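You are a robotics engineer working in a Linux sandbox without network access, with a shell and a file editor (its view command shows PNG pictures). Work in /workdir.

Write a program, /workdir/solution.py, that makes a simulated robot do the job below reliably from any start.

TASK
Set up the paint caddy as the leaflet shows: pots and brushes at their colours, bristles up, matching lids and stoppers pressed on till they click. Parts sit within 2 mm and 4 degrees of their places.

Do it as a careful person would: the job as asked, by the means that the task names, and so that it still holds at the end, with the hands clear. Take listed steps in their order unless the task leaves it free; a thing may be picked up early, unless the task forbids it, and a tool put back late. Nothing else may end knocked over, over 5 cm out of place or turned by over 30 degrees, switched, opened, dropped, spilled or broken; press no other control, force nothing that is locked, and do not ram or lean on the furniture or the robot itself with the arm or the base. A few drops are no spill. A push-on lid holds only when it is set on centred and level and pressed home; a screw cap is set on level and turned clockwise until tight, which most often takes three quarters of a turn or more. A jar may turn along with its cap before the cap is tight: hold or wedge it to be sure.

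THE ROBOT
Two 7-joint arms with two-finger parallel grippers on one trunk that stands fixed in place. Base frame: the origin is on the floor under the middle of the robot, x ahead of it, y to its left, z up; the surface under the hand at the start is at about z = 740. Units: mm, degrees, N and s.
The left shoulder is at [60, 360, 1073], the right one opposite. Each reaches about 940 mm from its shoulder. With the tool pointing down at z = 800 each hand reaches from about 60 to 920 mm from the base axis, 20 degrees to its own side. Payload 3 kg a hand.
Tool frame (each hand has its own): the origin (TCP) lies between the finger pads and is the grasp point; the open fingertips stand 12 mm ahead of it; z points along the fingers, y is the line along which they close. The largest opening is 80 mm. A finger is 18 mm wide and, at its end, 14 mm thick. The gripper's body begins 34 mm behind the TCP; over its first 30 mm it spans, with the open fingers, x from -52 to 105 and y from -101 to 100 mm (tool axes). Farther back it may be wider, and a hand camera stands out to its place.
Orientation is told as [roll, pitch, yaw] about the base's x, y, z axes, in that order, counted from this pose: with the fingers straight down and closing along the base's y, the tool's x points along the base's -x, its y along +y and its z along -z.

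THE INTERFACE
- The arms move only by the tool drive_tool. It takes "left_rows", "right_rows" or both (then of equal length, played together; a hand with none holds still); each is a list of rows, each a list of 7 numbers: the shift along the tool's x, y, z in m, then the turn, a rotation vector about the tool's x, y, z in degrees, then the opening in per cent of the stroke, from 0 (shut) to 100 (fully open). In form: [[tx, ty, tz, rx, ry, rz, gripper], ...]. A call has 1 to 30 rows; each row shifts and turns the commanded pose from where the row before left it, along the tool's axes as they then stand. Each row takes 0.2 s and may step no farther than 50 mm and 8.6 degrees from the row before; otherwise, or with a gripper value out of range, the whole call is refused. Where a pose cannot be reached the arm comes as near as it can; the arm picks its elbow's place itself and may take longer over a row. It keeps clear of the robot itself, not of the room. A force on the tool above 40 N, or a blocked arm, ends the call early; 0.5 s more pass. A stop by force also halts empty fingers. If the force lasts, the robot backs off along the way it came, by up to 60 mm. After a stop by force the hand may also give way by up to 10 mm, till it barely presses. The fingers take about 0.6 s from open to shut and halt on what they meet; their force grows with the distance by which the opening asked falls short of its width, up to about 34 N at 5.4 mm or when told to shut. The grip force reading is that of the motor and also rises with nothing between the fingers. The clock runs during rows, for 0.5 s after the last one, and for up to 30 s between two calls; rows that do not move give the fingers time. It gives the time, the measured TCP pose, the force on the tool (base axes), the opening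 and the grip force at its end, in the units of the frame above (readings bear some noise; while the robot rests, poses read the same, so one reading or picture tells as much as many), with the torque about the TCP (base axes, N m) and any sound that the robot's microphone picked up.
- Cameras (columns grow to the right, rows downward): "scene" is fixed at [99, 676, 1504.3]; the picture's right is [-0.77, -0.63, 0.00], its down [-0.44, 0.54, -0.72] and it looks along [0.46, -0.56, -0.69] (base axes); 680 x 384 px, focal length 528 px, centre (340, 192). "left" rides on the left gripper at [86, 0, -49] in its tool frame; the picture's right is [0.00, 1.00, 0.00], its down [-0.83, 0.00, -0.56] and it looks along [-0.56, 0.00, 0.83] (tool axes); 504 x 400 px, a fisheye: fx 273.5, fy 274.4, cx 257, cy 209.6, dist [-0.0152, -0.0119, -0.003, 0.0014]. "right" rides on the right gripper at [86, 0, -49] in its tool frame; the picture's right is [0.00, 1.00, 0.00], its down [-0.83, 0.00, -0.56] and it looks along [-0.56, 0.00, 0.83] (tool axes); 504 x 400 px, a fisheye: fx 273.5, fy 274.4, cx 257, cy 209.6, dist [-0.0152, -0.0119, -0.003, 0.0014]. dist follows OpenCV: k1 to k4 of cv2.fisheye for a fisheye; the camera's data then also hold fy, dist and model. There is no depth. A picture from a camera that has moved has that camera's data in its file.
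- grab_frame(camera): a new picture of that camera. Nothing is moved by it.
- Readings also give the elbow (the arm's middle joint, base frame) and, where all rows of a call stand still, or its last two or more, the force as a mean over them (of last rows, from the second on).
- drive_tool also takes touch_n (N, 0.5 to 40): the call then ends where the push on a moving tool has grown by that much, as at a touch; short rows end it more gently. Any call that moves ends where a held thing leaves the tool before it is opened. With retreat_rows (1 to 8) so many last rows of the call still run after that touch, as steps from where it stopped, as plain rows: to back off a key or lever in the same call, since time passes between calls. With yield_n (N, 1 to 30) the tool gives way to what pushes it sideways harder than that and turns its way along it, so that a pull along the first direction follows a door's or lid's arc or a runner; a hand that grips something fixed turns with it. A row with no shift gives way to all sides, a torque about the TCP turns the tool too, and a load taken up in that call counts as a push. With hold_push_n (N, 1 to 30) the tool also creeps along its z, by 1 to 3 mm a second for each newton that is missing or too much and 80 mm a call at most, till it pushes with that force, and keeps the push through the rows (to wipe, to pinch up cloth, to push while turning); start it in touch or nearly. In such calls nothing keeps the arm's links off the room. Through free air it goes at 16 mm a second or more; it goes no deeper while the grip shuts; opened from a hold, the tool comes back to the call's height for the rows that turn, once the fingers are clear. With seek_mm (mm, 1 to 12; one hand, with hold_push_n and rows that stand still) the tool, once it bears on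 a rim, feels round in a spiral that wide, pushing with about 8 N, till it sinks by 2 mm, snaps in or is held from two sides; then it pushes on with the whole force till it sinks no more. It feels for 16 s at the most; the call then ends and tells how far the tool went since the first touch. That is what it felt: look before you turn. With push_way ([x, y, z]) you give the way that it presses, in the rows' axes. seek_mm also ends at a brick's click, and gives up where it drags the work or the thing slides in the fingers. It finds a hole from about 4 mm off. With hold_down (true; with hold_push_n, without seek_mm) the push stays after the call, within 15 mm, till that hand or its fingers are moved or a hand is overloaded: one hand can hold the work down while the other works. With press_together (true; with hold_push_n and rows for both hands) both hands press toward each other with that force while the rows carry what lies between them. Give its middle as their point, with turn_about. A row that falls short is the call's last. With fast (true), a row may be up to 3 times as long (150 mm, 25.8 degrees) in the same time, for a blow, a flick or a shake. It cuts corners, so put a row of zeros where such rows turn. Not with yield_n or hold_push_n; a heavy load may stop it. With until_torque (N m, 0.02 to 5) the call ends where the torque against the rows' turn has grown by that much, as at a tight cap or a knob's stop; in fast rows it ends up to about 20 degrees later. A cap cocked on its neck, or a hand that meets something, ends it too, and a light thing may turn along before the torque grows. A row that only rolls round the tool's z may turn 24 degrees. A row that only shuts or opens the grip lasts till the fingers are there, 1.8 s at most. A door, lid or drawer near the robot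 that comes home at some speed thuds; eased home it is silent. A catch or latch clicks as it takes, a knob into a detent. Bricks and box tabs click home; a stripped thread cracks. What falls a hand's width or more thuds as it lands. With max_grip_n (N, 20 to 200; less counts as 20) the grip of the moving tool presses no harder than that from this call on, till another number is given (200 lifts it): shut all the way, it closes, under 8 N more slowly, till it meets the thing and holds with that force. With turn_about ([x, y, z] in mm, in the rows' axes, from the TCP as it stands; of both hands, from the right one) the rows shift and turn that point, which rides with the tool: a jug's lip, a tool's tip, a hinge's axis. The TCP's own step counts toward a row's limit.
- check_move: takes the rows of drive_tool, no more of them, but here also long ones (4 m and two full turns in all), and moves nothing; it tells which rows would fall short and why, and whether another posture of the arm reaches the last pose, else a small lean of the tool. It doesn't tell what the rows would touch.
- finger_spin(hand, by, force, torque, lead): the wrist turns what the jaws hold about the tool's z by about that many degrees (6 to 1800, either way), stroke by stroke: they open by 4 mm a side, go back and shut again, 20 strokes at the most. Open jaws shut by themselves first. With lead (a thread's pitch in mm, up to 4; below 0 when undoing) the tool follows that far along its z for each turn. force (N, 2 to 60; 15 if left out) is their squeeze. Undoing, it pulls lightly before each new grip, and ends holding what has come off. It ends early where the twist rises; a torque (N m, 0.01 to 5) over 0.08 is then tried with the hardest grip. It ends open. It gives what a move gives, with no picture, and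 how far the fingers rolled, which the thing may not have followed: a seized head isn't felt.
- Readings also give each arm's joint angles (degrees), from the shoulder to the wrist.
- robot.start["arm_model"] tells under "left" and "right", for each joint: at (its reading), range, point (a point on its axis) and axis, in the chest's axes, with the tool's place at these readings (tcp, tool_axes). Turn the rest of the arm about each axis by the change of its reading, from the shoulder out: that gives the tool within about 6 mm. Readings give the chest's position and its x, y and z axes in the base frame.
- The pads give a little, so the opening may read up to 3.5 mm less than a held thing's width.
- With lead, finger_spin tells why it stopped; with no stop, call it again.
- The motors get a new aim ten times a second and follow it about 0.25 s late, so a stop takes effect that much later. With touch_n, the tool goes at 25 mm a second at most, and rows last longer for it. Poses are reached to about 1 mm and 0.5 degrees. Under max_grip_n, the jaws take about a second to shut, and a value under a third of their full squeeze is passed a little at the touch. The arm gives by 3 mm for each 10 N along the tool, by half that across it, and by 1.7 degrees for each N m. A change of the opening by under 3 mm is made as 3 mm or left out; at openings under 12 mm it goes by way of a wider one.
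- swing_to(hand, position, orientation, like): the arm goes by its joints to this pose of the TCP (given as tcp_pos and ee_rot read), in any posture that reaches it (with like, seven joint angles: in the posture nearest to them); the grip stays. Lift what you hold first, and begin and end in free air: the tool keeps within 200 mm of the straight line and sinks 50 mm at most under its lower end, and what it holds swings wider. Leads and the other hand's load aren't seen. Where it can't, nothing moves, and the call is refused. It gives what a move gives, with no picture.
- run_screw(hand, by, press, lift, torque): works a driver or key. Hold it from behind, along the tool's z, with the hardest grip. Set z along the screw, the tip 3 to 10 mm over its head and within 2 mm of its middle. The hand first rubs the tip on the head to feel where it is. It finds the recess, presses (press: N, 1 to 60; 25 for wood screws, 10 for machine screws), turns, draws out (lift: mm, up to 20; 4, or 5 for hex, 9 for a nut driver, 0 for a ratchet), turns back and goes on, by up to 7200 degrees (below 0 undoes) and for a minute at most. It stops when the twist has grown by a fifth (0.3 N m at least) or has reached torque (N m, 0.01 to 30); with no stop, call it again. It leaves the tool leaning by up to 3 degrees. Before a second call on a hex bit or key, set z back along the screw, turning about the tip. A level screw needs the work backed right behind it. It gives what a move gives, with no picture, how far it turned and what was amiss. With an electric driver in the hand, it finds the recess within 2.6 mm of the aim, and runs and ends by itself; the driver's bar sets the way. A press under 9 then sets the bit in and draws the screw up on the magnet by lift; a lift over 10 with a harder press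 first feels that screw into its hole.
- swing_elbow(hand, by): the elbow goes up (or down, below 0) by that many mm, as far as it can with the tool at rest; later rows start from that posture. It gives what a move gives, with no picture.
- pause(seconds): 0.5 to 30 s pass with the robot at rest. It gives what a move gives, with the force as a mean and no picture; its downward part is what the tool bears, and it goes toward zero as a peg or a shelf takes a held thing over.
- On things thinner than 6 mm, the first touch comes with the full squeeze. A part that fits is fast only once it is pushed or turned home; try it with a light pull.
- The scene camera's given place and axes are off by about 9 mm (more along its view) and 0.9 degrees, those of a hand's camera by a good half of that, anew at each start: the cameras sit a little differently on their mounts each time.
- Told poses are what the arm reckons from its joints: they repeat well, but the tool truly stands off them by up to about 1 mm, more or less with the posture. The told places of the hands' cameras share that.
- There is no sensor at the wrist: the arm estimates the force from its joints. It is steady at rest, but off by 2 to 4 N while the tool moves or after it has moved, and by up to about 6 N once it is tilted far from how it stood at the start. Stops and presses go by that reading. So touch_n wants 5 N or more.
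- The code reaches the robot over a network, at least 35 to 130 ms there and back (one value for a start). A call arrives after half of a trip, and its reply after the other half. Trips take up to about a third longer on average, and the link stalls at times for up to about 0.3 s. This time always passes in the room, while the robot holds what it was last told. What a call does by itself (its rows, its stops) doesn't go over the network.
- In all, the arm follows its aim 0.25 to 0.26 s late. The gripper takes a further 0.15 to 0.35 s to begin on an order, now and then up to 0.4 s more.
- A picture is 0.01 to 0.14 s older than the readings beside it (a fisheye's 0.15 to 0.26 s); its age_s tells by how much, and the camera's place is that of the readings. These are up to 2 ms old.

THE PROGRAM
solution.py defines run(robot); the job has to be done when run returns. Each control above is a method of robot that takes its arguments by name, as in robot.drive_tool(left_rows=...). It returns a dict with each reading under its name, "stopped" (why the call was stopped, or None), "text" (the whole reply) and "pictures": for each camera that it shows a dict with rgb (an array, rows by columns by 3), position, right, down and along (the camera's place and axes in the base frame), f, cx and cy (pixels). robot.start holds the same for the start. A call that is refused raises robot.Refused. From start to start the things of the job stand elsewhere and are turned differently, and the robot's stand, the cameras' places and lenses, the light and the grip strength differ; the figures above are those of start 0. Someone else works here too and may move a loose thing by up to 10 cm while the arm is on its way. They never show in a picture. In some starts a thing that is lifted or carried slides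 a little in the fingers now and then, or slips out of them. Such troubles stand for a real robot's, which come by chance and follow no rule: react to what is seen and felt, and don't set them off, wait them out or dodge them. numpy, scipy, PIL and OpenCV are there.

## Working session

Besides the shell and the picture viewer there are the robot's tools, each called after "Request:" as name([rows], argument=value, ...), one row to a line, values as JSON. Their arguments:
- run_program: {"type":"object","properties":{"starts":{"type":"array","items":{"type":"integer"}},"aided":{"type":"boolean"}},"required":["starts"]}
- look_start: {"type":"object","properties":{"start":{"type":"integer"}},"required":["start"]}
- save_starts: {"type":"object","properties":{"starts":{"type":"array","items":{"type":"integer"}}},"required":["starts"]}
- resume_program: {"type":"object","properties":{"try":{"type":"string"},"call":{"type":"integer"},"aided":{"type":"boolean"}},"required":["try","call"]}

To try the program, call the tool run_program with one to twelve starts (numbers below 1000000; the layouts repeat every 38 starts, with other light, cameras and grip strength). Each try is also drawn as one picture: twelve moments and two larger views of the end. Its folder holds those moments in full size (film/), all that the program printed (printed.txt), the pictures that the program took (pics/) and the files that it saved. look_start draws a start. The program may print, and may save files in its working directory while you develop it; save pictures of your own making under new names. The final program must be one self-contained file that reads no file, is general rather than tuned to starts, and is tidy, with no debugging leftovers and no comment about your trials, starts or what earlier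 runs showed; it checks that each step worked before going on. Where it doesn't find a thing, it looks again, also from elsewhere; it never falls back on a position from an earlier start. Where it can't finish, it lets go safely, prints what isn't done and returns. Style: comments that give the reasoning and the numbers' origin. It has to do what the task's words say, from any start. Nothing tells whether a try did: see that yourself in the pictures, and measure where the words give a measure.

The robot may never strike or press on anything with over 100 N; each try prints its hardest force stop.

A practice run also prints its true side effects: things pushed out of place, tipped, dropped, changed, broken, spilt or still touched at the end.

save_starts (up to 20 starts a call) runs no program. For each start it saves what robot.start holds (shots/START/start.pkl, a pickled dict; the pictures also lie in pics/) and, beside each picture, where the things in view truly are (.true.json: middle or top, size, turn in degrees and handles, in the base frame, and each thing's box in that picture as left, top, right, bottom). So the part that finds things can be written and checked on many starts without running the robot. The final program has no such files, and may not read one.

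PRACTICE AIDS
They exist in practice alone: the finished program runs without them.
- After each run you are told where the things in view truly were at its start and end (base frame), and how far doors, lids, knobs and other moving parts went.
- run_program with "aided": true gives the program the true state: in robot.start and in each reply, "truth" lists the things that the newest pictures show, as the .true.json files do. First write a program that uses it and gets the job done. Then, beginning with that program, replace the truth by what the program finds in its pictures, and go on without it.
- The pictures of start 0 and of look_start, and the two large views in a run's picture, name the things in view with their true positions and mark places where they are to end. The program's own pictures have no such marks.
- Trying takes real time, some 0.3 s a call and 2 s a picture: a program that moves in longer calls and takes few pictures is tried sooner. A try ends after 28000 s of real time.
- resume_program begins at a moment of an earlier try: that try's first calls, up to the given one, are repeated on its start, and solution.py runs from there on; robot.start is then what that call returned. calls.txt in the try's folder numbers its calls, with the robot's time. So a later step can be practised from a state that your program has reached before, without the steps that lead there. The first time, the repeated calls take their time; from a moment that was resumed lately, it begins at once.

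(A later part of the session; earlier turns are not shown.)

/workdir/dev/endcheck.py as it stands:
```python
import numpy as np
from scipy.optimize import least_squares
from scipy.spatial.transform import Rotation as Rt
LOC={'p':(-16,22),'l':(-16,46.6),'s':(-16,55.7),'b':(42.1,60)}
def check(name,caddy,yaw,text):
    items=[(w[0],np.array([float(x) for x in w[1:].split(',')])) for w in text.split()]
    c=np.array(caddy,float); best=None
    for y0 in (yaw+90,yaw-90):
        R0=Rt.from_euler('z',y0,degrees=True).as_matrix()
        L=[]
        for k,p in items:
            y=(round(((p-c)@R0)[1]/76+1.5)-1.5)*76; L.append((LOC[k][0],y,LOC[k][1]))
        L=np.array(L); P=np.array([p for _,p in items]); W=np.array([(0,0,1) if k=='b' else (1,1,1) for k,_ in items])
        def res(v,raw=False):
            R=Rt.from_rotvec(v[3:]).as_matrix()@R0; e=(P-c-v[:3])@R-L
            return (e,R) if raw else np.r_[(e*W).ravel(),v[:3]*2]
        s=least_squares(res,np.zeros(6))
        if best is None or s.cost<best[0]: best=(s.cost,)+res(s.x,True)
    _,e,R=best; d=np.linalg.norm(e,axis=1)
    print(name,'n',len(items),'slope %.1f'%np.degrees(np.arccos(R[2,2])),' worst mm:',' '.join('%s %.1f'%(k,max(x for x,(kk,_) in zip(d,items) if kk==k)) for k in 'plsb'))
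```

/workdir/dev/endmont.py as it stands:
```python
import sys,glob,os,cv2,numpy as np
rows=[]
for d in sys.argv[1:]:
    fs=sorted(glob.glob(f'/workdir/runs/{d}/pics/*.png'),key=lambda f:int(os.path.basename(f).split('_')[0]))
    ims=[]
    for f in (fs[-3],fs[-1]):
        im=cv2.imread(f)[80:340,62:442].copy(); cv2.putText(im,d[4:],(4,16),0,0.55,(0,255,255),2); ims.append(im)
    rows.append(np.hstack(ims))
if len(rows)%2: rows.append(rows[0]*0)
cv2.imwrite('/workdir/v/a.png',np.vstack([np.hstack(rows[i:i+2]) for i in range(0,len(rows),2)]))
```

View /workdir/v/e1.png

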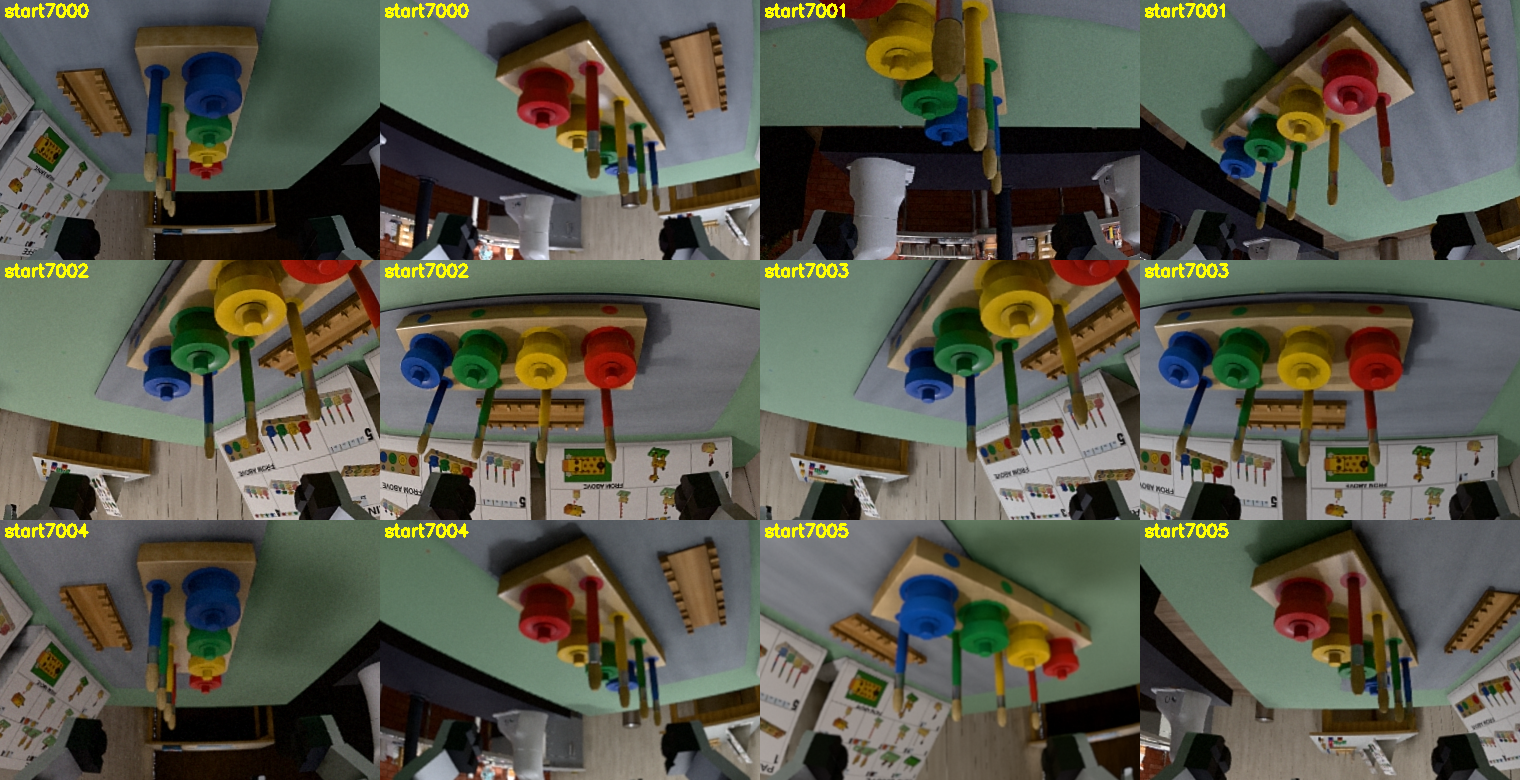

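View /workdir/v/e2.png

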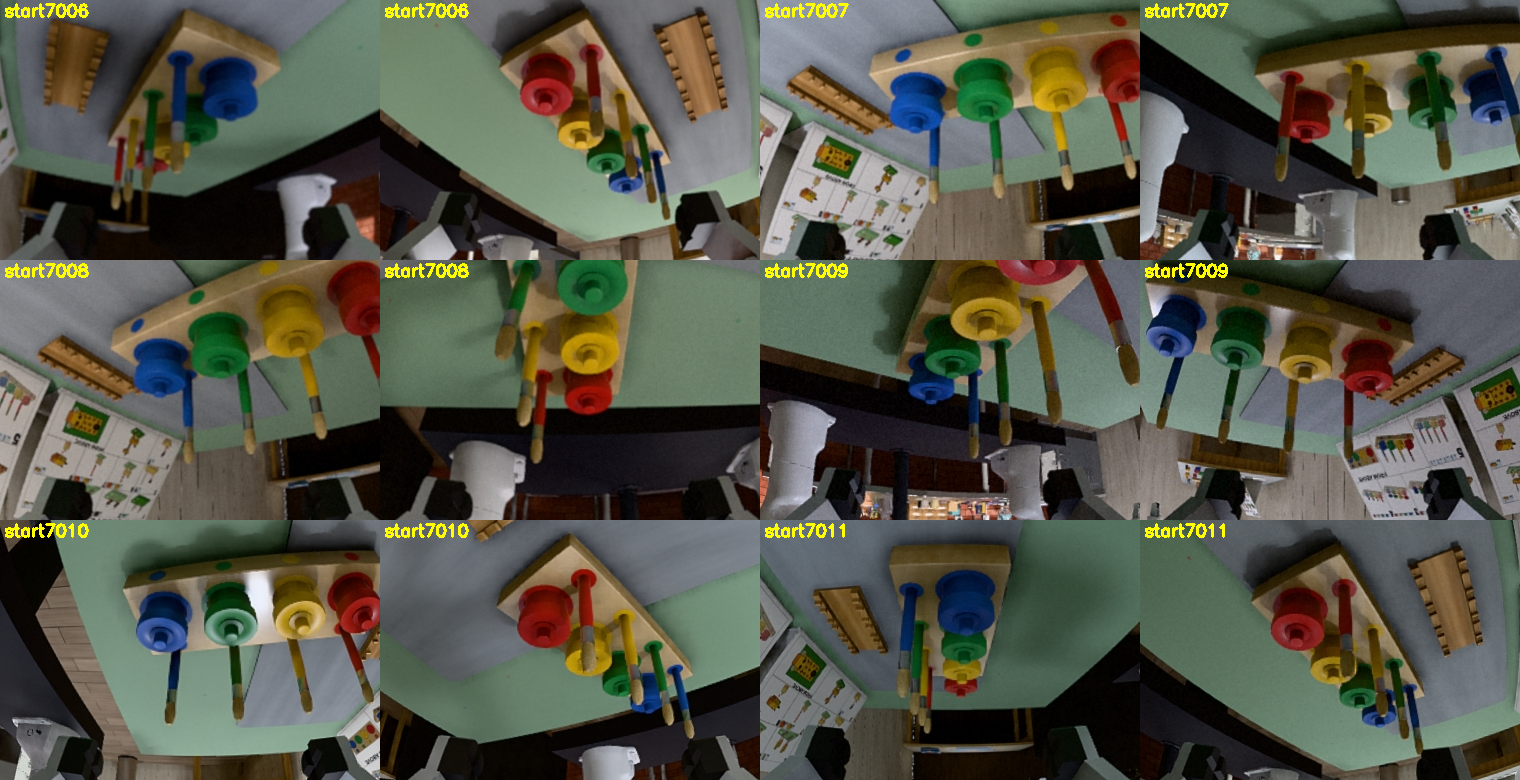

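Request:
run_program(starts=[7012,7013,7014,7015,7016,7017,7018,7019,7020,7021,7022,7023])

```text
start 7012: the program ran to its end; ended at 919 s after 593 calls; force stops 0; side effects: none; picture: runs/031_start7012/film.png
truly, at the start (base frame, mm): paint caddy middle [580.0, 55.0, 761.0], turned -90.0 degrees; non-spill pot middle [667.0, 254.0, 775.0], turned 1.0 degrees; chubby brush middle [739.0, 78.0, 764.0], turned -90.0 degrees; non-spill pot middle [515.0, 268.0, 775.0], turned 70.0 degrees; chubby brush middle [739.0, -14.0, 764.0], turned -90.0 degrees; non-spill pot middle [655.0, 432.0, 773.0], turned 106.0 degrees; chubby brush middle [739.0, 32.0, 764.0], turned -90.0 degrees; non-spill pot middle [508.0, 419.0, 773.0], turned 93.0 degrees; chubby brush middle [739.0, 124.0, 764.0], turned -90.0 degrees; funnel lid middle [550.0, -284.0, 753.0], turned 11.0 degrees; pot stopper middle [762.0, -132.0, 758.0], turned 84.0 degrees; funnel lid middle [709.0, -280.0, 753.0], turned 62.0 degrees; pot stopper middle [807.0, -63.0, 758.0], turned 26.0 degrees; funnel lid middle [565.0, -167.0, 753.0], turned 0.0 degrees; pot stopper middle [759.0, 226.0, 758.0], turned 90.0 degrees; funnel lid middle [655.0, -167.0, 753.0], turned 0.0 degrees
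truly, at the end (base frame, mm): paint caddy middle [581.0, 56.0, 761.0], turned -90.0 degrees; non-spill pot middle [565.0, 170.0, 783.0], turned 150.0 degrees; chubby brush middle [623.0, 170.0, 821.0], turned -174.0 degrees; non-spill pot middle [565.0, 94.0, 783.0], turned 135.0 degrees; chubby brush middle [623.0, 93.0, 821.0], turned -141.0 degrees; non-spill pot middle [565.0, 17.0, 783.0], turned -125.0 degrees; chubby brush middle [623.0, 18.0, 821.0], turned -36.0 degrees; non-spill pot middle [565.0, -59.0, 783.0], turned 154.0 degrees; chubby brush middle [623.0, -59.0, 821.0], turned -158.0 degrees; funnel lid middle [565.0, 170.0, 808.0], turned 154.0 degrees; pot stopper middle [565.0, 170.0, 817.0], turned 100.0 degrees; funnel lid middle [565.0, 94.0, 808.0], turned 24.0 degrees; pot stopper middle [565.0, 94.0, 817.0], turned -107.0 degrees; funnel lid middle [565.0, 17.0, 808.0], turned -18.0 degrees; pot stopper middle [565.0, 17.0, 817.0], turned 93.0 degrees; funnel lid middle [565.0, -59.0, 808.0], turned -69.0 degrees
The caddy is set up.

start 7013: the program ran to its end; ended at 933 s after 586 calls; force stops 0; side effects: none; picture: runs/031_start7013/film.png
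truly, at the start (base frame, mm): paint caddy middle [584.0, 153.0, 761.0], turned -91.0 degrees; non-spill pot middle [661.0, 375.0, 775.0], turned -91.0 degrees; chubby brush middle [744.0, 175.0, 764.0], turned -91.0 degrees; non-spill pot middle [584.0, 365.0, 775.0], turned 45.0 degrees; chubby brush middle [743.0, 83.0, 764.0], turned -91.0 degrees; non-spill pot middle [650.0, 476.0, 775.0], turned -34.0 degrees; chubby brush middle [743.0, 129.0, 764.0], turned -91.0 degrees; non-spill pot middle [541.0, 487.0, 775.0], turned 139.0 degrees; chubby brush middle [744.0, 221.0, 764.0], turned -91.0 degrees; funnel lid middle [525.0, -175.0, 753.0], turned 159.0 degrees; pot stopper middle [736.0, -40.0, 758.0], turned -117.0 degrees; funnel lid middle [694.0, -170.0, 753.0], turned -114.0 degrees; pot stopper middle [769.0, 26.0, 758.0], turned 80.0 degrees; funnel lid middle [570.0, -47.0, 753.0], turned -4.0 degrees; pot stopper middle [803.0, 257.0, 758.0], turned 12.0 degrees; funnel lid middle [657.0, -69.0, 753.0], turned -1.0 degrees
truly, at the end (base frame, mm): paint caddy middle [584.0, 153.0, 761.0], turned -90.0 degrees; non-spill pot middle [569.0, 267.0, 783.0], turned -97.0 degrees; chubby brush middle [627.0, 267.0, 821.0], turned 46.0 degrees; non-spill pot middle [568.0, 191.0, 783.0], turned -135.0 degrees; chubby brush middle [626.0, 191.0, 821.0], turned -136.0 degrees; non-spill pot middle [568.0, 115.0, 783.0], turned 28.0 degrees; chubby brush middle [626.0, 115.0, 821.0], turned -149.0 degrees; non-spill pot middle [567.0, 39.0, 783.0], turned 121.0 degrees; chubby brush middle [626.0, 39.0, 821.0], turned 1.0 degrees; funnel lid middle [569.0, 267.0, 808.0], turned -161.0 degrees; pot stopper middle [569.0, 267.0, 817.0], turned 31.0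 degrees; funnel lid middle [568.0, 191.0, 808.0], turned -17.0 degrees; pot stopper middle [568.0, 191.0, 817.0], turned 113.0 degrees; funnel lid middle [568.0, 115.0, 808.0], turned 31.0 degrees; pot stopper middle [568.0, 115.0, 817.0], turned 156.0 degrees; funnel lid middle [567.0, 39.0, 808.0], turned 53.0 degrees
The caddy is set up.

start 7014: the program ran to its end; ended at 1046 s after 639 calls; force stops 0; side effects: none; picture: runs/031_start7014/film.png
truly, at the start (base frame, mm): paint caddy middle [487.0, 208.0, 760.0], turned -58.0 degrees; non-spill pot middle [655.0, 427.0, 775.0], turned -90.0 degrees; chubby brush middle [739.0, 228.0, 764.0], turned -90.0 degrees; non-spill pot middle [540.0, 434.0, 775.0], turned 15.0 degrees; chubby brush middle [739.0, 136.0, 764.0], turned -90.0 degrees; non-spill pot middle [671.0, 582.0, 772.0], turned -15.0 degrees; chubby brush middle [739.0, 182.0, 764.0], turned -90.0 degrees; non-spill pot middle [499.0, 516.0, 773.0], turned -90.0 degrees; chubby brush middle [739.0, 274.0, 764.0], turned -90.0 degrees; funnel lid middle [506.0, -100.0, 753.0], turned -75.0 degrees; pot stopper middle [745.0, -5.0, 758.0], turned 0.0 degrees; funnel lid middle [635.0, -98.0, 753.0], turned -175.0 degrees; pot stopper middle [689.0, 80.0, 758.0], turned 165.0 degrees; funnel lid middle [489.0, -17.0, 751.0], turned 3.0 degrees; pot stopper middle [710.0, 337.0, 758.0], turned 6.0 degrees; funnel lid middle [655.0, -17.0, 753.0], turned 0.0 degrees
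truly, at the end (base frame, mm): paint caddy middle [488.0, 208.0, 760.0], turned -58.0 degrees; non-spill pot middle [413.0, 297.0, 779.0], turned -151.0 degrees; chubby brush middle [460.0, 327.0, 820.0], turned -51.0 degrees; non-spill pot middle [453.0, 232.0, 781.0], turned -28.0 degrees; chubby brush middle [501.0, 263.0, 821.0], turned -178.0 degrees; non-spill pot middle [493.0, 168.0, 782.0], turned 60.0 degrees; chubby brush middle [541.0, 199.0, 823.0], turned -177.0 degrees; non-spill pot middle [534.0, 103.0, 784.0], turned -90.0 degrees; chubby brush middle [581.0, 134.0, 824.0], turned 2.0 degrees; funnel lid middle [412.0, 297.0, 804.0], turned -94.0 degrees; pot stopper middle [411.0, 297.0, 813.0], turned -85.0 degrees; funnel lid middle [452.0, 232.0, 805.0], turned -26.0 degrees; pot stopper middle [452.0, 232.0, 814.0], turned 128.0 degrees; funnel lid middle [492.0, 168.0, 807.0], turned 80.0 degrees; pot stopper middle [492.0, 168.0, 816.0], turned -41.0 degrees; funnel lid middle [533.0, 103.0, 809.0], turned -46.0 degrees
The caddy is set up.

start 7015: the program ran to its end; ended at 951 s after 622 calls; force stops 0; side effects: none; picture: runs/031_start7015/film.png
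truly, at the start (base frame, mm): paint caddy middle [529.0, 95.0, 761.0], turned -88.0 degrees; non-spill pot middle [655.0, 327.0, 775.0], turned -90.0 degrees; chubby brush middle [739.0, 128.0, 764.0], turned -90.0 degrees; non-spill pot middle [394.0, 249.0, 769.0], turned 94.0 degrees; chubby brush middle [739.0, 36.0, 764.0], turned -90.0 degrees; non-spill pot middle [616.0, 416.0, 775.0], turned 83.0 degrees; chubby brush middle [739.0, 82.0, 764.0], turned -90.0 degrees; non-spill pot middle [512.0, 414.0, 775.0], turned -17.0 degrees; chubby brush middle [739.0, 174.0, 764.0], turned -90.0 degrees; funnel lid middle [501.0, -246.0, 751.0], turned 42.0 degrees; pot stopper middle [773.0, -85.0, 758.0], turned 23.0 degrees; funnel lid middle [652.0, -238.0, 753.0], turned -113.0 degrees; pot stopper middle [769.0, -35.0, 758.0], turned -176.0 degrees; funnel lid middle [404.0, -123.0, 747.0], turned -142.0 degrees; pot stopper middle [730.0, 224.0, 758.0], turned -85.0 degrees; funnel lid middle [645.0, -91.0, 753.0], turned 163.0 degrees
truly, at the end (base frame, mm): paint caddy middle [530.0, 95.0, 761.0], turned -88.0 degrees; non-spill pot middle [509.0, 208.0, 783.0], turned 159.0 degrees; chubby brush middle [568.0, 211.0, 821.0], turned -74.0 degrees; non-spill pot middle [512.0, 132.0, 783.0], turned 148.0 degrees; chubby brush middle [571.0, 134.0, 821.0], turned -57.0 degrees; non-spill pot middle [515.0, 56.0, 783.0], turned 32.0 degrees; chubby brush middle [574.0, 58.0, 821.0], turned -57.0 degrees; non-spill pot middle [518.0, -20.0, 783.0], turned -65.0 degrees; chubby brush middle [577.0, -17.0, 821.0], turned 137.0 degrees; funnel lid middle [509.0, 208.0, 808.0], turned -105.0 degrees; pot stopper middle [509.0, 208.0, 817.0], turned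 40.0 degrees; funnel lid middle [512.0, 132.0, 808.0], turned 62.0 degrees; pot stopper middle [512.0, 132.0, 817.0], turned 85.0 degrees; funnel lid middle [515.0, 56.0, 808.0], turned -124.0 degrees; pot stopper middle [515.0, 56.0, 817.0], turned 165.0 degrees; funnel lid middle [518.0, -20.0, 808.0], turned 81.0 degrees
yellow stopper: it is not where it was
The caddy is set up.

start 7016: the program ran to its end; ended at 882 s after 581 calls; force stops 0; side effects: none; picture: runs/031_start7016/film.png
truly, at the start (base frame, mm): paint caddy middle [597.0, -3.0, 761.0], turned 84.0 degrees; non-spill pot middle [705.0, 227.0, 775.0], turned -90.0 degrees; chubby brush middle [789.0, 28.0, 764.0], turned -90.0 degrees; non-spill pot middle [615.0, 227.0, 775.0], turned -90.0 degrees; chubby brush middle [789.0, -64.0, 764.0], turned -90.0 degrees; non-spill pot middle [670.0, 383.0, 772.0], turned -19.0 degrees; chubby brush middle [789.0, -18.0, 764.0], turned -90.0 degrees; non-spill pot middle [569.0, 340.0, 775.0], turned 145.0 degrees; chubby brush middle [789.0, 74.0, 764.0], turned -90.0 degrees; funnel lid middle [620.0, -329.0, 753.0], turned 27.0 degrees; pot stopper middle [843.0, -207.0, 758.0], turned 130.0 degrees; funnel lid middle [734.0, -359.0, 753.0], turned -158.0 degrees; pot stopper middle [841.0, -154.0, 758.0], turned -63.0 degrees; funnel lid middle [615.0, -217.0, 753.0], turned 0.0 degrees; pot stopper middle [849.0, 196.0, 758.0], turned 106.0 degrees; funnel lid middle [696.0, -211.0, 753.0], turned 98.0 degrees
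truly, at the end (base frame, mm): paint caddy middle [598.0, -2.0, 761.0], turned 83.0 degrees; non-spill pot middle [601.0, -118.0, 783.0], turned -107.0 degrees; chubby brush middle [543.0, -110.0, 821.0], turned -173.0 degrees; non-spill pot middle [610.0, -41.0, 783.0], turned 94.0 degrees; chubby brush middle [552.0, -35.0, 821.0], turned -158.0 degrees; non-spill pot middle [618.0, 34.0, 783.0], turned -72.0 degrees; chubby brush middle [560.0, 41.0, 821.0], turned 37.0 degrees; non-spill pot middle [627.0, 109.0, 783.0], turned -96.0 degrees; chubby brush middle [570.0, 116.0, 821.0], turned -173.0 degrees; funnel lid middle [601.0, -118.0, 808.0], turned -35.0 degrees; pot stopper middle [601.0, -118.0, 817.0], turned 152.0 degrees; funnel lid middle [610.0, -41.0, 808.0], turned 139.0 degrees; pot stopper middle [610.0, -41.0, 817.0], turned -96.0 degrees; funnel lid middle [618.0, 34.0, 808.0], turned -23.0 degrees; pot stopper middle [618.0, 34.0, 817.0], turned 136.0 degrees; funnel lid middle [627.0, 109.0, 808.0], turned 163.0 degrees
The caddy is set up.

start 7017: the program ran to its end; ended at 996 s after 630 calls; force stops 0; side effects: none; picture: runs/031_start7017/film.png
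truly, at the start (base frame, mm): paint caddy middle [534.0, 2.0, 760.0], turned 135.0 degrees; non-spill pot middle [706.0, 227.0, 775.0], turned -90.0 degrees; chubby brush middle [789.0, 27.0, 764.0], turned -90.0 degrees; non-spill pot middle [579.0, 229.0, 775.0], turned 117.0 degrees; chubby brush middle [788.0, -65.0, 764.0], turned -90.0 degrees; non-spill pot middle [685.0, 363.0, 775.0], turned -172.0 degrees; chubby brush middle [789.0, -19.0, 764.0], turned -90.0 degrees; non-spill pot middle [599.0, 380.0, 773.0], turned -27.0 degrees; chubby brush middle [789.0, 73.0, 764.0], turned -90.0 degrees; funnel lid middle [612.0, -307.0, 753.0], turned 0.0 degrees; pot stopper middle [793.0, -206.0, 758.0], turned 0.0 degrees; funnel lid middle [764.0, -334.0, 753.0], turned -7.0 degrees; pot stopper middle [816.0, -131.0, 758.0], turned 100.0 degrees; funnel lid middle [613.0, -217.0, 753.0], turned 0.0 degrees; pot stopper middle [848.0, 120.0, 758.0], turned -96.0 degrees; funnel lid middle [703.0, -217.0, 753.0], turned 0.0 degrees
truly, at the end (base frame, mm): paint caddy middle [529.0, -1.0, 760.0], turned 133.0 degrees; non-spill pot middle [618.0, -73.0, 785.0], turned -178.0 degrees; chubby brush middle [574.0, -113.0, 822.0], turned -176.0 degrees; non-spill pot middle [565.0, -18.0, 783.0], turned 138.0 degrees; chubby brush middle [522.0, -58.0, 820.0], turned -173.0 degrees; non-spill pot middle [513.0, 38.0, 782.0], turned 91.0 degrees; chubby brush middle [470.0, -3.0, 819.0], turned 2.0 degrees; non-spill pot middle [462.0, 92.0, 780.0], turned -129.0 degrees; chubby brush middle [418.0, 53.0, 817.0], turned 3.0 degrees; funnel lid middle [618.0, -73.0, 810.0], turned 69.0 degrees; pot stopper middle [617.0, -73.0, 819.0], turned -150.0 degrees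; funnel lid middle [565.0, -18.0, 808.0], turned -136.0 degrees; pot stopper middle [564.0, -18.0, 817.0], turned 129.0 degrees; funnel lid middle [512.0, 38.0, 806.0], turned -156.0 degrees; pot stopper middle [512.0, 38.0, 815.0], turned 110.0 degrees; funnel lid middle [461.0, 92.0, 804.0], turned -157.0 degrees
The caddy is set up.

start 7018: the program ran to its end; ended at 1076 s after 634 calls; force stops 0; side effects: none; picture: runs/031_start7018/film.png
truly, at the start (base frame, mm): paint caddy middle [491.0, 85.0, 760.0], turned -39.0 degrees; non-spill pot middle [655.0, 277.0, 775.0], turned -90.0 degrees; chubby brush middle [739.0, 78.0, 764.0], turned -90.0 degrees; non-spill pot middle [512.0, 293.0, 775.0], turned 164.0 degrees; chubby brush middle [739.0, -14.0, 764.0], turned -90.0 degrees; non-spill pot middle [686.0, 424.0, 774.0], turned 75.0 degrees; chubby brush middle [739.0, 32.0, 764.0], turned -90.0 degrees; non-spill pot middle [575.0, 406.0, 775.0], turned 86.0 degrees; chubby brush middle [739.0, 124.0, 764.0], turned -90.0 degrees; funnel lid middle [494.0, -263.0, 751.0], turned 89.0 degrees; pot stopper middle [772.0, -164.0, 758.0], turned -3.0 degrees; funnel lid middle [650.0, -300.0, 753.0], turned -47.0 degrees; pot stopper middle [772.0, -65.0, 758.0], turned -14.0 degrees; funnel lid middle [515.0, -183.0, 753.0], turned -88.0 degrees; pot stopper middle [783.0, 178.0, 758.0], turned 129.0 degrees; funnel lid middle [655.0, -167.0, 753.0], turned 0.0 degrees
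truly, at the end (base frame, mm): paint caddy middle [493.0, 86.0, 760.0], turned -39.0 degrees; non-spill pot middle [393.0, 145.0, 779.0], turned 137.0 degrees; chubby brush middle [428.0, 190.0, 819.0], turned 19.0 degrees; non-spill pot middle [452.0, 97.0, 781.0], turned -18.0 degrees; chubby brush middle [487.0, 142.0, 821.0], turned 4.0 degrees; non-spill pot middle [510.0, 49.0, 783.0], turned -15.0 degrees; chubby brush middle [546.0, 94.0, 823.0], turned 2.0 degrees; non-spill pot middle [570.0, 1.0, 785.0], turned -47.0 degrees; chubby brush middle [605.0, 46.0, 825.0], turned 3.0 degrees; funnel lid middle [392.0, 145.0, 804.0], turned 83.0 degrees; pot stopper middle [392.0, 145.0, 813.0], turned -151.0 degrees; funnel lid middle [451.0, 97.0, 806.0], turned -137.0 degrees; pot stopper middle [451.0, 97.0, 815.0], turned -149.0 degrees; funnel lid middle [510.0, 49.0, 808.0], turned -168.0 degrees; pot stopper middle [509.0, 49.0, 817.0], turned -52.0 degrees; funnel lid middle [569.0, 1.0, 810.0], turned -61.0 degrees
The caddy is set up.

start 7019: the program ran to its end; ended at 987 s after 633 calls; force stops 0; side effects: none; picture: runs/031_start7019/film.png
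truly, at the start (base frame, mm): paint caddy middle [505.0, 130.0, 760.0], turned 92.0 degrees; non-spill pot middle [643.0, 292.0, 775.0], turned 142.0 degrees; chubby brush middle [742.0, 136.0, 764.0], turned -90.0 degrees; non-spill pot middle [568.0, 334.0, 775.0], turned -90.0 degrees; chubby brush middle [742.0, 44.0, 764.0], turned -90.0 degrees; non-spill pot middle [628.0, 470.0, 775.0], turned 32.0 degrees; chubby brush middle [742.0, 90.0, 764.0], turned -90.0 degrees; non-spill pot middle [538.0, 436.0, 775.0], turned 9.0 degrees; chubby brush middle [742.0, 182.0, 764.0], turned -90.0 degrees; funnel lid middle [524.0, -256.0, 751.0], turned 0.0 degrees; pot stopper middle [779.0, -80.0, 758.0], turned 156.0 degrees; funnel lid middle [693.0, -217.0, 753.0], turned -21.0 degrees; pot stopper middle [713.0, -45.0, 758.0], turned -96.0 degrees; funnel lid middle [511.0, -112.0, 753.0], turned -104.0 degrees; pot stopper middle [805.0, 250.0, 758.0], turned -112.0 degrees; funnel lid middle [658.0, -110.0, 753.0], turned 0.0 degrees
truly, at the end (base frame, mm): paint caddy middle [503.0, 133.0, 760.0], turned 93.0 degrees; non-spill pot middle [522.0, 20.0, 784.0], turned -24.0 degrees; chubby brush middle [461.0, 17.0, 818.0], turned 179.0 degrees; non-spill pot middle [519.0, 95.0, 784.0], turned 115.0 degrees; chubby brush middle [458.0, 93.0, 817.0], turned -30.0 degrees; non-spill pot middle [515.0, 172.0, 783.0], turned -149.0 degrees; chubby brush middle [454.0, 169.0, 817.0], turned -150.0 degrees; non-spill pot middle [512.0, 248.0, 783.0], turned 101.0 degrees; chubby brush middle [451.0, 245.0, 817.0], turned 2.0 degrees; funnel lid middle [520.0, 20.0, 808.0], turned 26.0 degrees; pot stopper middle [520.0, 20.0, 817.0], turned 151.0 degrees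; funnel lid middle [517.0, 95.0, 808.0], turned -79.0 degrees; pot stopper middle [516.0, 95.0, 817.0], turned -95.0 degrees; funnel lid middle [513.0, 172.0, 808.0], turned 15.0 degrees; pot stopper middle [512.0, 172.0, 817.0], turned -104.0 degrees; funnel lid middle [510.0, 248.0, 808.0], turned -54.0 degrees
green lid: there is less room round it than it seemed
The caddy is set up.

start 7020: the program ran to its end; ended at 1041 s after 615 calls; force stops 0; side effects: none; picture: runs/031_start7020/film.png
truly, at the start (base frame, mm): paint caddy middle [630.0, 9.0, 761.0], turned -89.0 degrees; non-spill pot middle [735.0, 224.0, 775.0], turned -77.0 degrees; chubby brush middle [789.0, 34.0, 764.0], turned -89.0 degrees; non-spill pot middle [484.0, 104.0, 769.0], turned 114.0 degrees; chubby brush middle [790.0, -58.0, 764.0], turned -89.0 degrees; non-spill pot middle [710.0, 334.0, 775.0], turned -138.0 degrees; chubby brush middle [789.0, -12.0, 764.0], turned -89.0 degrees; non-spill pot middle [612.0, 363.0, 775.0], turned -59.0 degrees; chubby brush middle [788.0, 80.0, 764.0], turned -89.0 degrees; funnel lid middle [582.0, -358.0, 751.0], turned 126.0 degrees; pot stopper middle [797.0, -199.0, 758.0], turned 1.0 degrees; funnel lid middle [750.0, -332.0, 753.0], turned -130.0 degrees; pot stopper middle [855.0, -150.0, 758.0], turned -143.0 degrees; funnel lid middle [561.0, -216.0, 753.0], turned -121.0 degrees; pot stopper middle [786.0, 145.0, 758.0], turned 116.0 degrees; funnel lid middle [708.0, -212.0, 753.0], turned 1.0 degrees
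truly, at the end (base frame, mm): paint caddy middle [630.0, 10.0, 761.0], turned -89.0 degrees; non-spill pot middle [612.0, 124.0, 783.0], turned 55.0 degrees; chubby brush middle [671.0, 125.0, 821.0], turned -143.0 degrees; non-spill pot middle [614.0, 47.0, 783.0], turned 32.0 degrees; chubby brush middle [672.0, 49.0, 821.0], turned 55.0 degrees; non-spill pot middle [615.0, -27.0, 783.0], turned 18.0 degrees; chubby brush middle [673.0, -28.0, 821.0], turned 31.0 degrees; non-spill pot middle [615.0, -104.0, 783.0], turned -29.0 degrees; chubby brush middle [673.0, -103.0, 821.0], turned 18.0 degrees; funnel lid middle [612.0, 124.0, 808.0], turned -157.0 degrees; pot stopper middle [612.0, 124.0, 817.0], turned 16.0 degrees; funnel lid middle [614.0, 47.0, 808.0], turned -26.0 degrees; pot stopper middle [614.0, 47.0, 817.0], turned 46.0 degrees; funnel lid middle [615.0, -27.0, 808.0], turned 178.0 degrees; pot stopper middle [615.0, -27.0, 817.0], turned -97.0 degrees; funnel lid middle [615.0, -104.0, 808.0], turned -130.0 degrees
yellow pot: it is not where it was
The caddy is set up.

start 7021: the program ran to its end; ended at 1019 s after 664 calls; force stops 0; side effects: none; picture: runs/031_start7021/film.png
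truly, at the start (base frame, mm): paint caddy middle [519.0, 48.0, 760.0], turned 39.0 degrees; non-spill pot middle [689.0, 261.0, 775.0], turned 62.0 degrees; chubby brush middle [789.0, 78.0, 764.0], turned -90.0 degrees; non-spill pot middle [538.0, 301.0, 772.0], turned 141.0 degrees; chubby brush middle [789.0, -14.0, 764.0], turned -90.0 degrees; non-spill pot middle [678.0, 395.0, 775.0], turned -83.0 degrees; chubby brush middle [789.0, 32.0, 764.0], turned -90.0 degrees; non-spill pot middle [588.0, 425.0, 774.0], turned 47.0 degrees; chubby brush middle [789.0, 124.0, 764.0], turned -90.0 degrees; funnel lid middle [562.0, -255.0, 753.0], turned 172.0 degrees; pot stopper middle [795.0, -155.0, 758.0], turned 0.0 degrees; funnel lid middle [682.0, -258.0, 753.0], turned 3.0 degrees; pot stopper middle [781.0, -72.0, 758.0], turned -37.0 degrees; funnel lid middle [568.0, -156.0, 753.0], turned -69.0 degrees; pot stopper middle [801.0, 223.0, 758.0], turned -93.0 degrees; funnel lid middle [735.0, -148.0, 753.0], turned -90.0 degrees
truly, at the end (base frame, mm): paint caddy middle [520.0, 49.0, 760.0], turned 38.0 degrees; non-spill pot middle [440.0, -35.0, 779.0], turned -3.0 degrees; chubby brush middle [402.0, 11.0, 817.0], turned -179.0 degrees; non-spill pot middle [499.0, 13.0, 781.0], turned -34.0 degrees; chubby brush middle [462.0, 58.0, 819.0], turned -179.0 degrees; non-spill pot middle [558.0, 60.0, 783.0], turned -121.0 degrees; chubby brush middle [522.0, 106.0, 820.0], turned 1.0 degrees; non-spill pot middle [619.0, 107.0, 785.0], turned 137.0 degrees; chubby brush middle [581.0, 152.0, 822.0], turned 3.0 degrees; funnel lid middle [439.0, -35.0, 804.0], turned -84.0 degrees; pot stopper middle [439.0, -35.0, 813.0], turned 52.0 degrees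; funnel lid middle [498.0, 13.0, 806.0], turned 61.0 degrees; pot stopper middle [498.0, 13.0, 815.0], turned 66.0 degrees; funnel lid middle [558.0, 60.0, 808.0], turned 173.0 degrees; pot stopper middle [557.0, 60.0, 817.0], turned -126.0 degrees; funnel lid middle [618.0, 107.0, 809.0], turned -59.0 degrees
green stopper: it is not where it was
green stopper: it is not where it was
red stopper: it is not where it was
The caddy is set up.

start 7022: the program ran to its end; ended at 944 s after 622 calls; force stops 1, the hardest at 43 N; side effects: none; picture: runs/031_start7022/film.png
truly, at the start (base frame, mm): paint caddy middle [580.0, 55.0, 761.0], turned -90.0 degrees; non-spill pot middle [655.0, 277.0, 775.0], turned -90.0 degrees; chubby brush middle [739.0, 78.0, 764.0], turned -90.0 degrees; non-spill pot middle [548.0, 301.0, 775.0], turned -141.0 degrees; chubby brush middle [739.0, -14.0, 764.0], turned -90.0 degrees; non-spill pot middle [620.0, 400.0, 775.0], turned -19.0 degrees; chubby brush middle [739.0, 32.0, 764.0], turned -90.0 degrees; non-spill pot middle [534.0, 424.0, 774.0], turned -34.0 degrees; chubby brush middle [739.0, 124.0, 764.0], turned -90.0 degrees; funnel lid middle [520.0, -278.0, 753.0], turned -104.0 degrees; pot stopper middle [745.0, -155.0, 758.0], turned 0.0 degrees; funnel lid middle [668.0, -290.0, 753.0], turned -117.0 degrees; pot stopper middle [767.0, -97.0, 758.0], turned -41.0 degrees; funnel lid middle [580.0, -175.0, 753.0], turned 83.0 degrees; pot stopper middle [694.0, 189.0, 758.0], turned 71.0 degrees; funnel lid middle [655.0, -167.0, 753.0], turned 0.0 degrees
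truly, at the end (base frame, mm): paint caddy middle [581.0, 55.0, 761.0], turned -90.0 degrees; non-spill pot middle [565.0, 170.0, 783.0], turned 152.0 degrees; chubby brush middle [623.0, 170.0, 821.0], turned 158.0 degrees; non-spill pot middle [565.0, 93.0, 783.0], turned 163.0 degrees; chubby brush middle [624.0, 93.0, 821.0], turned 146.0 degrees; non-spill pot middle [565.0, 18.0, 783.0], turned -49.0 degrees; chubby brush middle [623.0, 17.0, 821.0], turned 145.0 degrees; non-spill pot middle [565.0, -59.0, 783.0], turned 8.0 degrees; chubby brush middle [623.0, -59.0, 821.0], turned 158.0 degrees; funnel lid middle [565.0, 170.0, 808.0], turned -150.0 degrees; pot stopper middle [565.0, 170.0, 817.0], turned 62.0 degrees; funnel lid middle [565.0, 93.0, 808.0], turned -86.0 degrees; pot stopper middle [565.0, 93.0, 817.0], turned 159.0 degrees; funnel lid middle [565.0, 18.0, 808.0], turned 79.0 degrees; pot stopper middle [565.0, 18.0, 817.0], turned 165.0 degrees; funnel lid middle [565.0, -59.0, 808.0], turned 4.0 degrees
blue lid: the jaws did not meet it
blue lid: it is not where it was
The caddy is set up.

start 7023: the program ran to its end; ended at 987 s after 626 calls; force stops 0; side effects: none; picture: runs/031_start7023/film.png
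truly, at the start (base frame, mm): paint caddy middle [567.0, 98.0, 761.0], turned -112.0 degrees; non-spill pot middle [705.0, 327.0, 775.0], turned -90.0 degrees; chubby brush middle [789.0, 128.0, 764.0], turned -90.0 degrees; non-spill pot middle [561.0, 341.0, 775.0], turned -136.0 degrees; chubby brush middle [789.0, 36.0, 764.0], turned -90.0 degrees; non-spill pot middle [705.0, 417.0, 775.0], turned -90.0 degrees; chubby brush middle [789.0, 82.0, 764.0], turned -90.0 degrees; non-spill pot middle [588.0, 447.0, 775.0], turned -19.0 degrees; chubby brush middle [789.0, 174.0, 764.0], turned -90.0 degrees; funnel lid middle [568.0, -261.0, 751.0], turned 2.0 degrees; pot stopper middle [817.0, -97.0, 758.0], turned -77.0 degrees; funnel lid middle [659.0, -263.0, 752.0], turned 161.0 degrees; pot stopper middle [773.0, -19.0, 758.0], turned 147.0 degrees; funnel lid middle [612.0, -132.0, 753.0], turned 168.0 degrees; pot stopper middle [795.0, 250.0, 758.0], turned 0.0 degrees; funnel lid middle [705.0, -117.0, 753.0], turned 0.0 degrees
truly, at the end (base frame, mm): paint caddy middle [568.0, 98.0, 761.0], turned -112.0 degrees; non-spill pot middle [595.0, 210.0, 783.0], turned 91.0 degrees; chubby brush middle [649.0, 189.0, 822.0], turned -141.0 degrees; non-spill pot middle [567.0, 139.0, 783.0], turned 162.0 degrees; chubby brush middle [621.0, 118.0, 821.0], turned -81.0 degrees; non-spill pot middle [540.0, 68.0, 783.0], turned -111.0 degrees; chubby brush middle [594.0, 47.0, 821.0], turned 25.0 degrees; non-spill pot middle [512.0, -2.0, 783.0], turned -123.0 degrees; chubby brush middle [565.0, -23.0, 821.0], turned 23.0 degrees; funnel lid middle [595.0, 210.0, 808.0], turned -17.0 degrees; pot stopper middle [595.0, 210.0, 817.0], turned -47.0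 degrees; funnel lid middle [567.0, 139.0, 808.0], turned -54.0 degrees; pot stopper middle [567.0, 139.0, 817.0], turned 139.0 degrees; funnel lid middle [540.0, 68.0, 808.0], turned -41.0 degrees; pot stopper middle [540.0, 68.0, 817.0], turned -84.0 degrees; funnel lid middle [512.0, -2.0, 808.0], turned 122.0 degrees
green pot: the jaws did not meet it
green pot: it is not where it was
The caddy is set up.
```

```bash
cd /workdir/dev; cat > c31.py <<'E'
from endcheck import check
check('7012',(581,56,761),-90,"p565,170,783 b623,170,821 p565,94,783 b623,93,821 p565,17,783 b623,18,821 p565,-59,783 b623,-59,821 l565,170,808 s565,170,817 l565,94,808 s565,94,817 l565,17,808 s565,17,817 l565,-59,808")
check('7013',(584,153,761),-90,"p569,267,783 b627,267,821 p568,191,783 b626,191,821 p568,115,783 b626,115,821 p567,39,783 b626,39,821 l569,267,808 s569,267,817 l568,191,808 s568,191,817 l568,115,808 s568,115,817 l567,39,808")
check('7014',(488,208,760),-58,"p413,297,779 b460,327,820 p453,232,781 b501,263,821 p493,168,782 b541,199,823 p534,103,784 b581,134,824 l412,297,804 s411,297,813 l452,232,805 s452,232,814 l492,168,807 s492,168,816 l533,103,809")
check('7015',(530,95,761),-88,"p509,208,783 b568,211,821 p512,132,783 b571,134,821 p515,56,783 b574,58,821 p518,-20,783 b577,-17,821 l509,208,808 s509,208,817 l512,132,808 s512,132,817 l515,56,808 s515,56,817 l518,-20,808")
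check('7016',(598,-2,761),83,"p601,-118,783 b543,-110,821 p610,-41,783 b552,-35,821 p618,34,783 b560,41,821 p627,109,783 b570,116,821 l601,-118,808 s601,-118,817 l610,-41,808 s610,-41,817 l618,34,808 s618,34,817 l627,109,808")
check('7017',(529,-1,760),133,"p618,-73,785 b574,-113,822 p565,-18,783 b522,-58,820 p513,38,782 b470,-3,819 p462,92,780 b418,53,817 l618,-73,810 s617,-73,819 l565,-18,808 s564,-18,817 l512,38,806 s512,38,815 l461,92,804")
check('7018',(493,86,760),-39,"p393,145,779 b428,190,819 p452,97,781 b487,142,821 p510,49,783 b546,94,823 p570,1,785 b605,46,825 l392,145,804 s392,145,813 l451,97,806 s451,97,815 l510,49,808 s509,49,817 l569,1,810")
check('7019',(503,133,760),93,"p522,20,784 b461,17,818 p519,95,784 b458,93,817 p515,172,783 b454,169,817 p512,248,783 b451,245,817 l520,20,808 s520,20,817 l517,95,808 s516,95,817 l513,172,808 s512,172,817 l510,248,808")
check('7020',(630,10,761),-89,"p612,124,783 b671,125,821 p614,47,783 b672,49,821 p615,-27,783 b673,-28,821 p615,-104,783 b673,-103,821 l612,124,808 s612,124,817 l614,47,808 s614,47,817 l615,-27,808 s615,-27,817 l615,-104,808")
check('7021',(520,49,760),38,"p440,-35,779 b402,11,817 p499,13,781 b462,58,819 p558,60,783 b522,106,820 p619,107,785 b581,152,822 l439,-35,804 s439,-35,813 l498,13,806 s498,13,815 l558,60,808 s557,60,817 l618,107,809")
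check('7022',(581,55,761),-90,"p565,170,783 b623,170,821 p565,93,783 b624,93,821 p565,18,783 b623,17,821 p565,-59,783 b623,-59,821 l565,170,808 s565,170,817 l565,93,808 s565,93,817 l565,18,808 s565,18,817 l565,-59,808")
check('7023',(568,98,761),-112,"p595,210,783 b649,189,822 p567,139,783 b621,118,821 p540,68,783 b594,47,821 p512,-2,783 b565,-23,821 l595,210,808 s595,210,817 l567,139,808 s567,139,817 l540,68,808 s540,68,817 l512,-2,808")
E
python c31.py; python endmont.py 031_start701{2,3,4,5,6,7}; cp ../v/a.png ../v/e1.png; python endmont.py 031_start70{18,19,20,21,22,23}; cp ../v/a.png ../v/e2.png; cd ..; ls runs/031_start7022; head -c 900 runs/031_start7022/calls.txt; echo; grep -n -i "force\b\|40 N\|above" runs/031_start7022/calls.txt | head -5 | cut -c1-400
```

```text
7012 n 15 slope 0.1  worst mm: p 0.7 l 0.7 s 0.7 b 0.7
7013 n 15 slope 0.1  worst mm: p 0.3 l 0.4 s 0.4 b 0.8
7014 n 15 slope 2.6  worst mm: p 0.7 l 0.6 s 0.7 b 0.9
7015 n 15 slope 0.1  worst mm: p 0.3 l 0.4 s 0.3 b 1.1
7016 n 15 slope 0.1  worst mm: p 0.8 l 0.8 s 0.8 b 1.0
7017 n 15 slope 1.8  worst mm: p 0.9 l 0.9 s 0.8 b 0.9
7018 n 15 slope 2.4  worst mm: p 1.0 l 0.4 s 0.7 b 0.4
7019 n 15 slope 4.3  worst mm: p 0.9 l 0.8 s 0.8 b 0.9
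7020 n 15 slope 0.2  worst mm: p 1.2 l 1.1 s 1.1 b 0.9
7021 n 15 slope 1.6  worst mm: p 0.8 l 0.7 s 0.9 b 0.8
7022 n 15 slope 0.1  worst mm: p 0.6 l 0.7 s 0.6 b 0.9
7023 n 15 slope 0.2  worst mm: p 0.6 l 0.6 s 0.5 b 1.3
calls.txt
film
film.png
pics
printed.txt
solution.py
1 0.7 s check_move
2 4.1 s drive_tool
3 4.2 s check_move
4 6.5 s drive_tool
5 6.6 s grab_frame
6 6.9 s check_move
7 10.1 s drive_tool
8 10.2 s grab_frame
9 10.3 s check_move
10 13.4 s drive_tool
11 13.5 s grab_frame
12 13.6 s check_move
13 16.8 s drive_tool
14 16.9 s grab_frame
15 17.0 s check_move
16 21.0 s drive_tool
17 21.1 s grab_frame
18 21.2 s check_move
19 26.0 s drive_tool
20 26.0 s grab_frame
21 26.2 s check_move
22 30.1 s drive_tool
23 31.7 s swing_to
24 31.8 s check_move
25 36.3 s drive_tool
26 36.4 s grab_frame
27 36.5 s check_move
28 39.6 s drive_tool
29 39.7 s grab_frame
30 39.9 s check_move
31 43.0 s drive_tool
32 43.1 s grab_frame
33 43.2 s check_move
34 46.4 s drive_tool
35 46.4 s grab_frame
36 46.6 s check_move
37 53.1 s drive_tool
38 55.1 s drive_tool
39 55.2 s grab_frame
40 55.3 s check_move
41 61.7 s drive_tool
42 61.7 s grab_frame
43 65.0 s check_move
44 68.3 s driv
```

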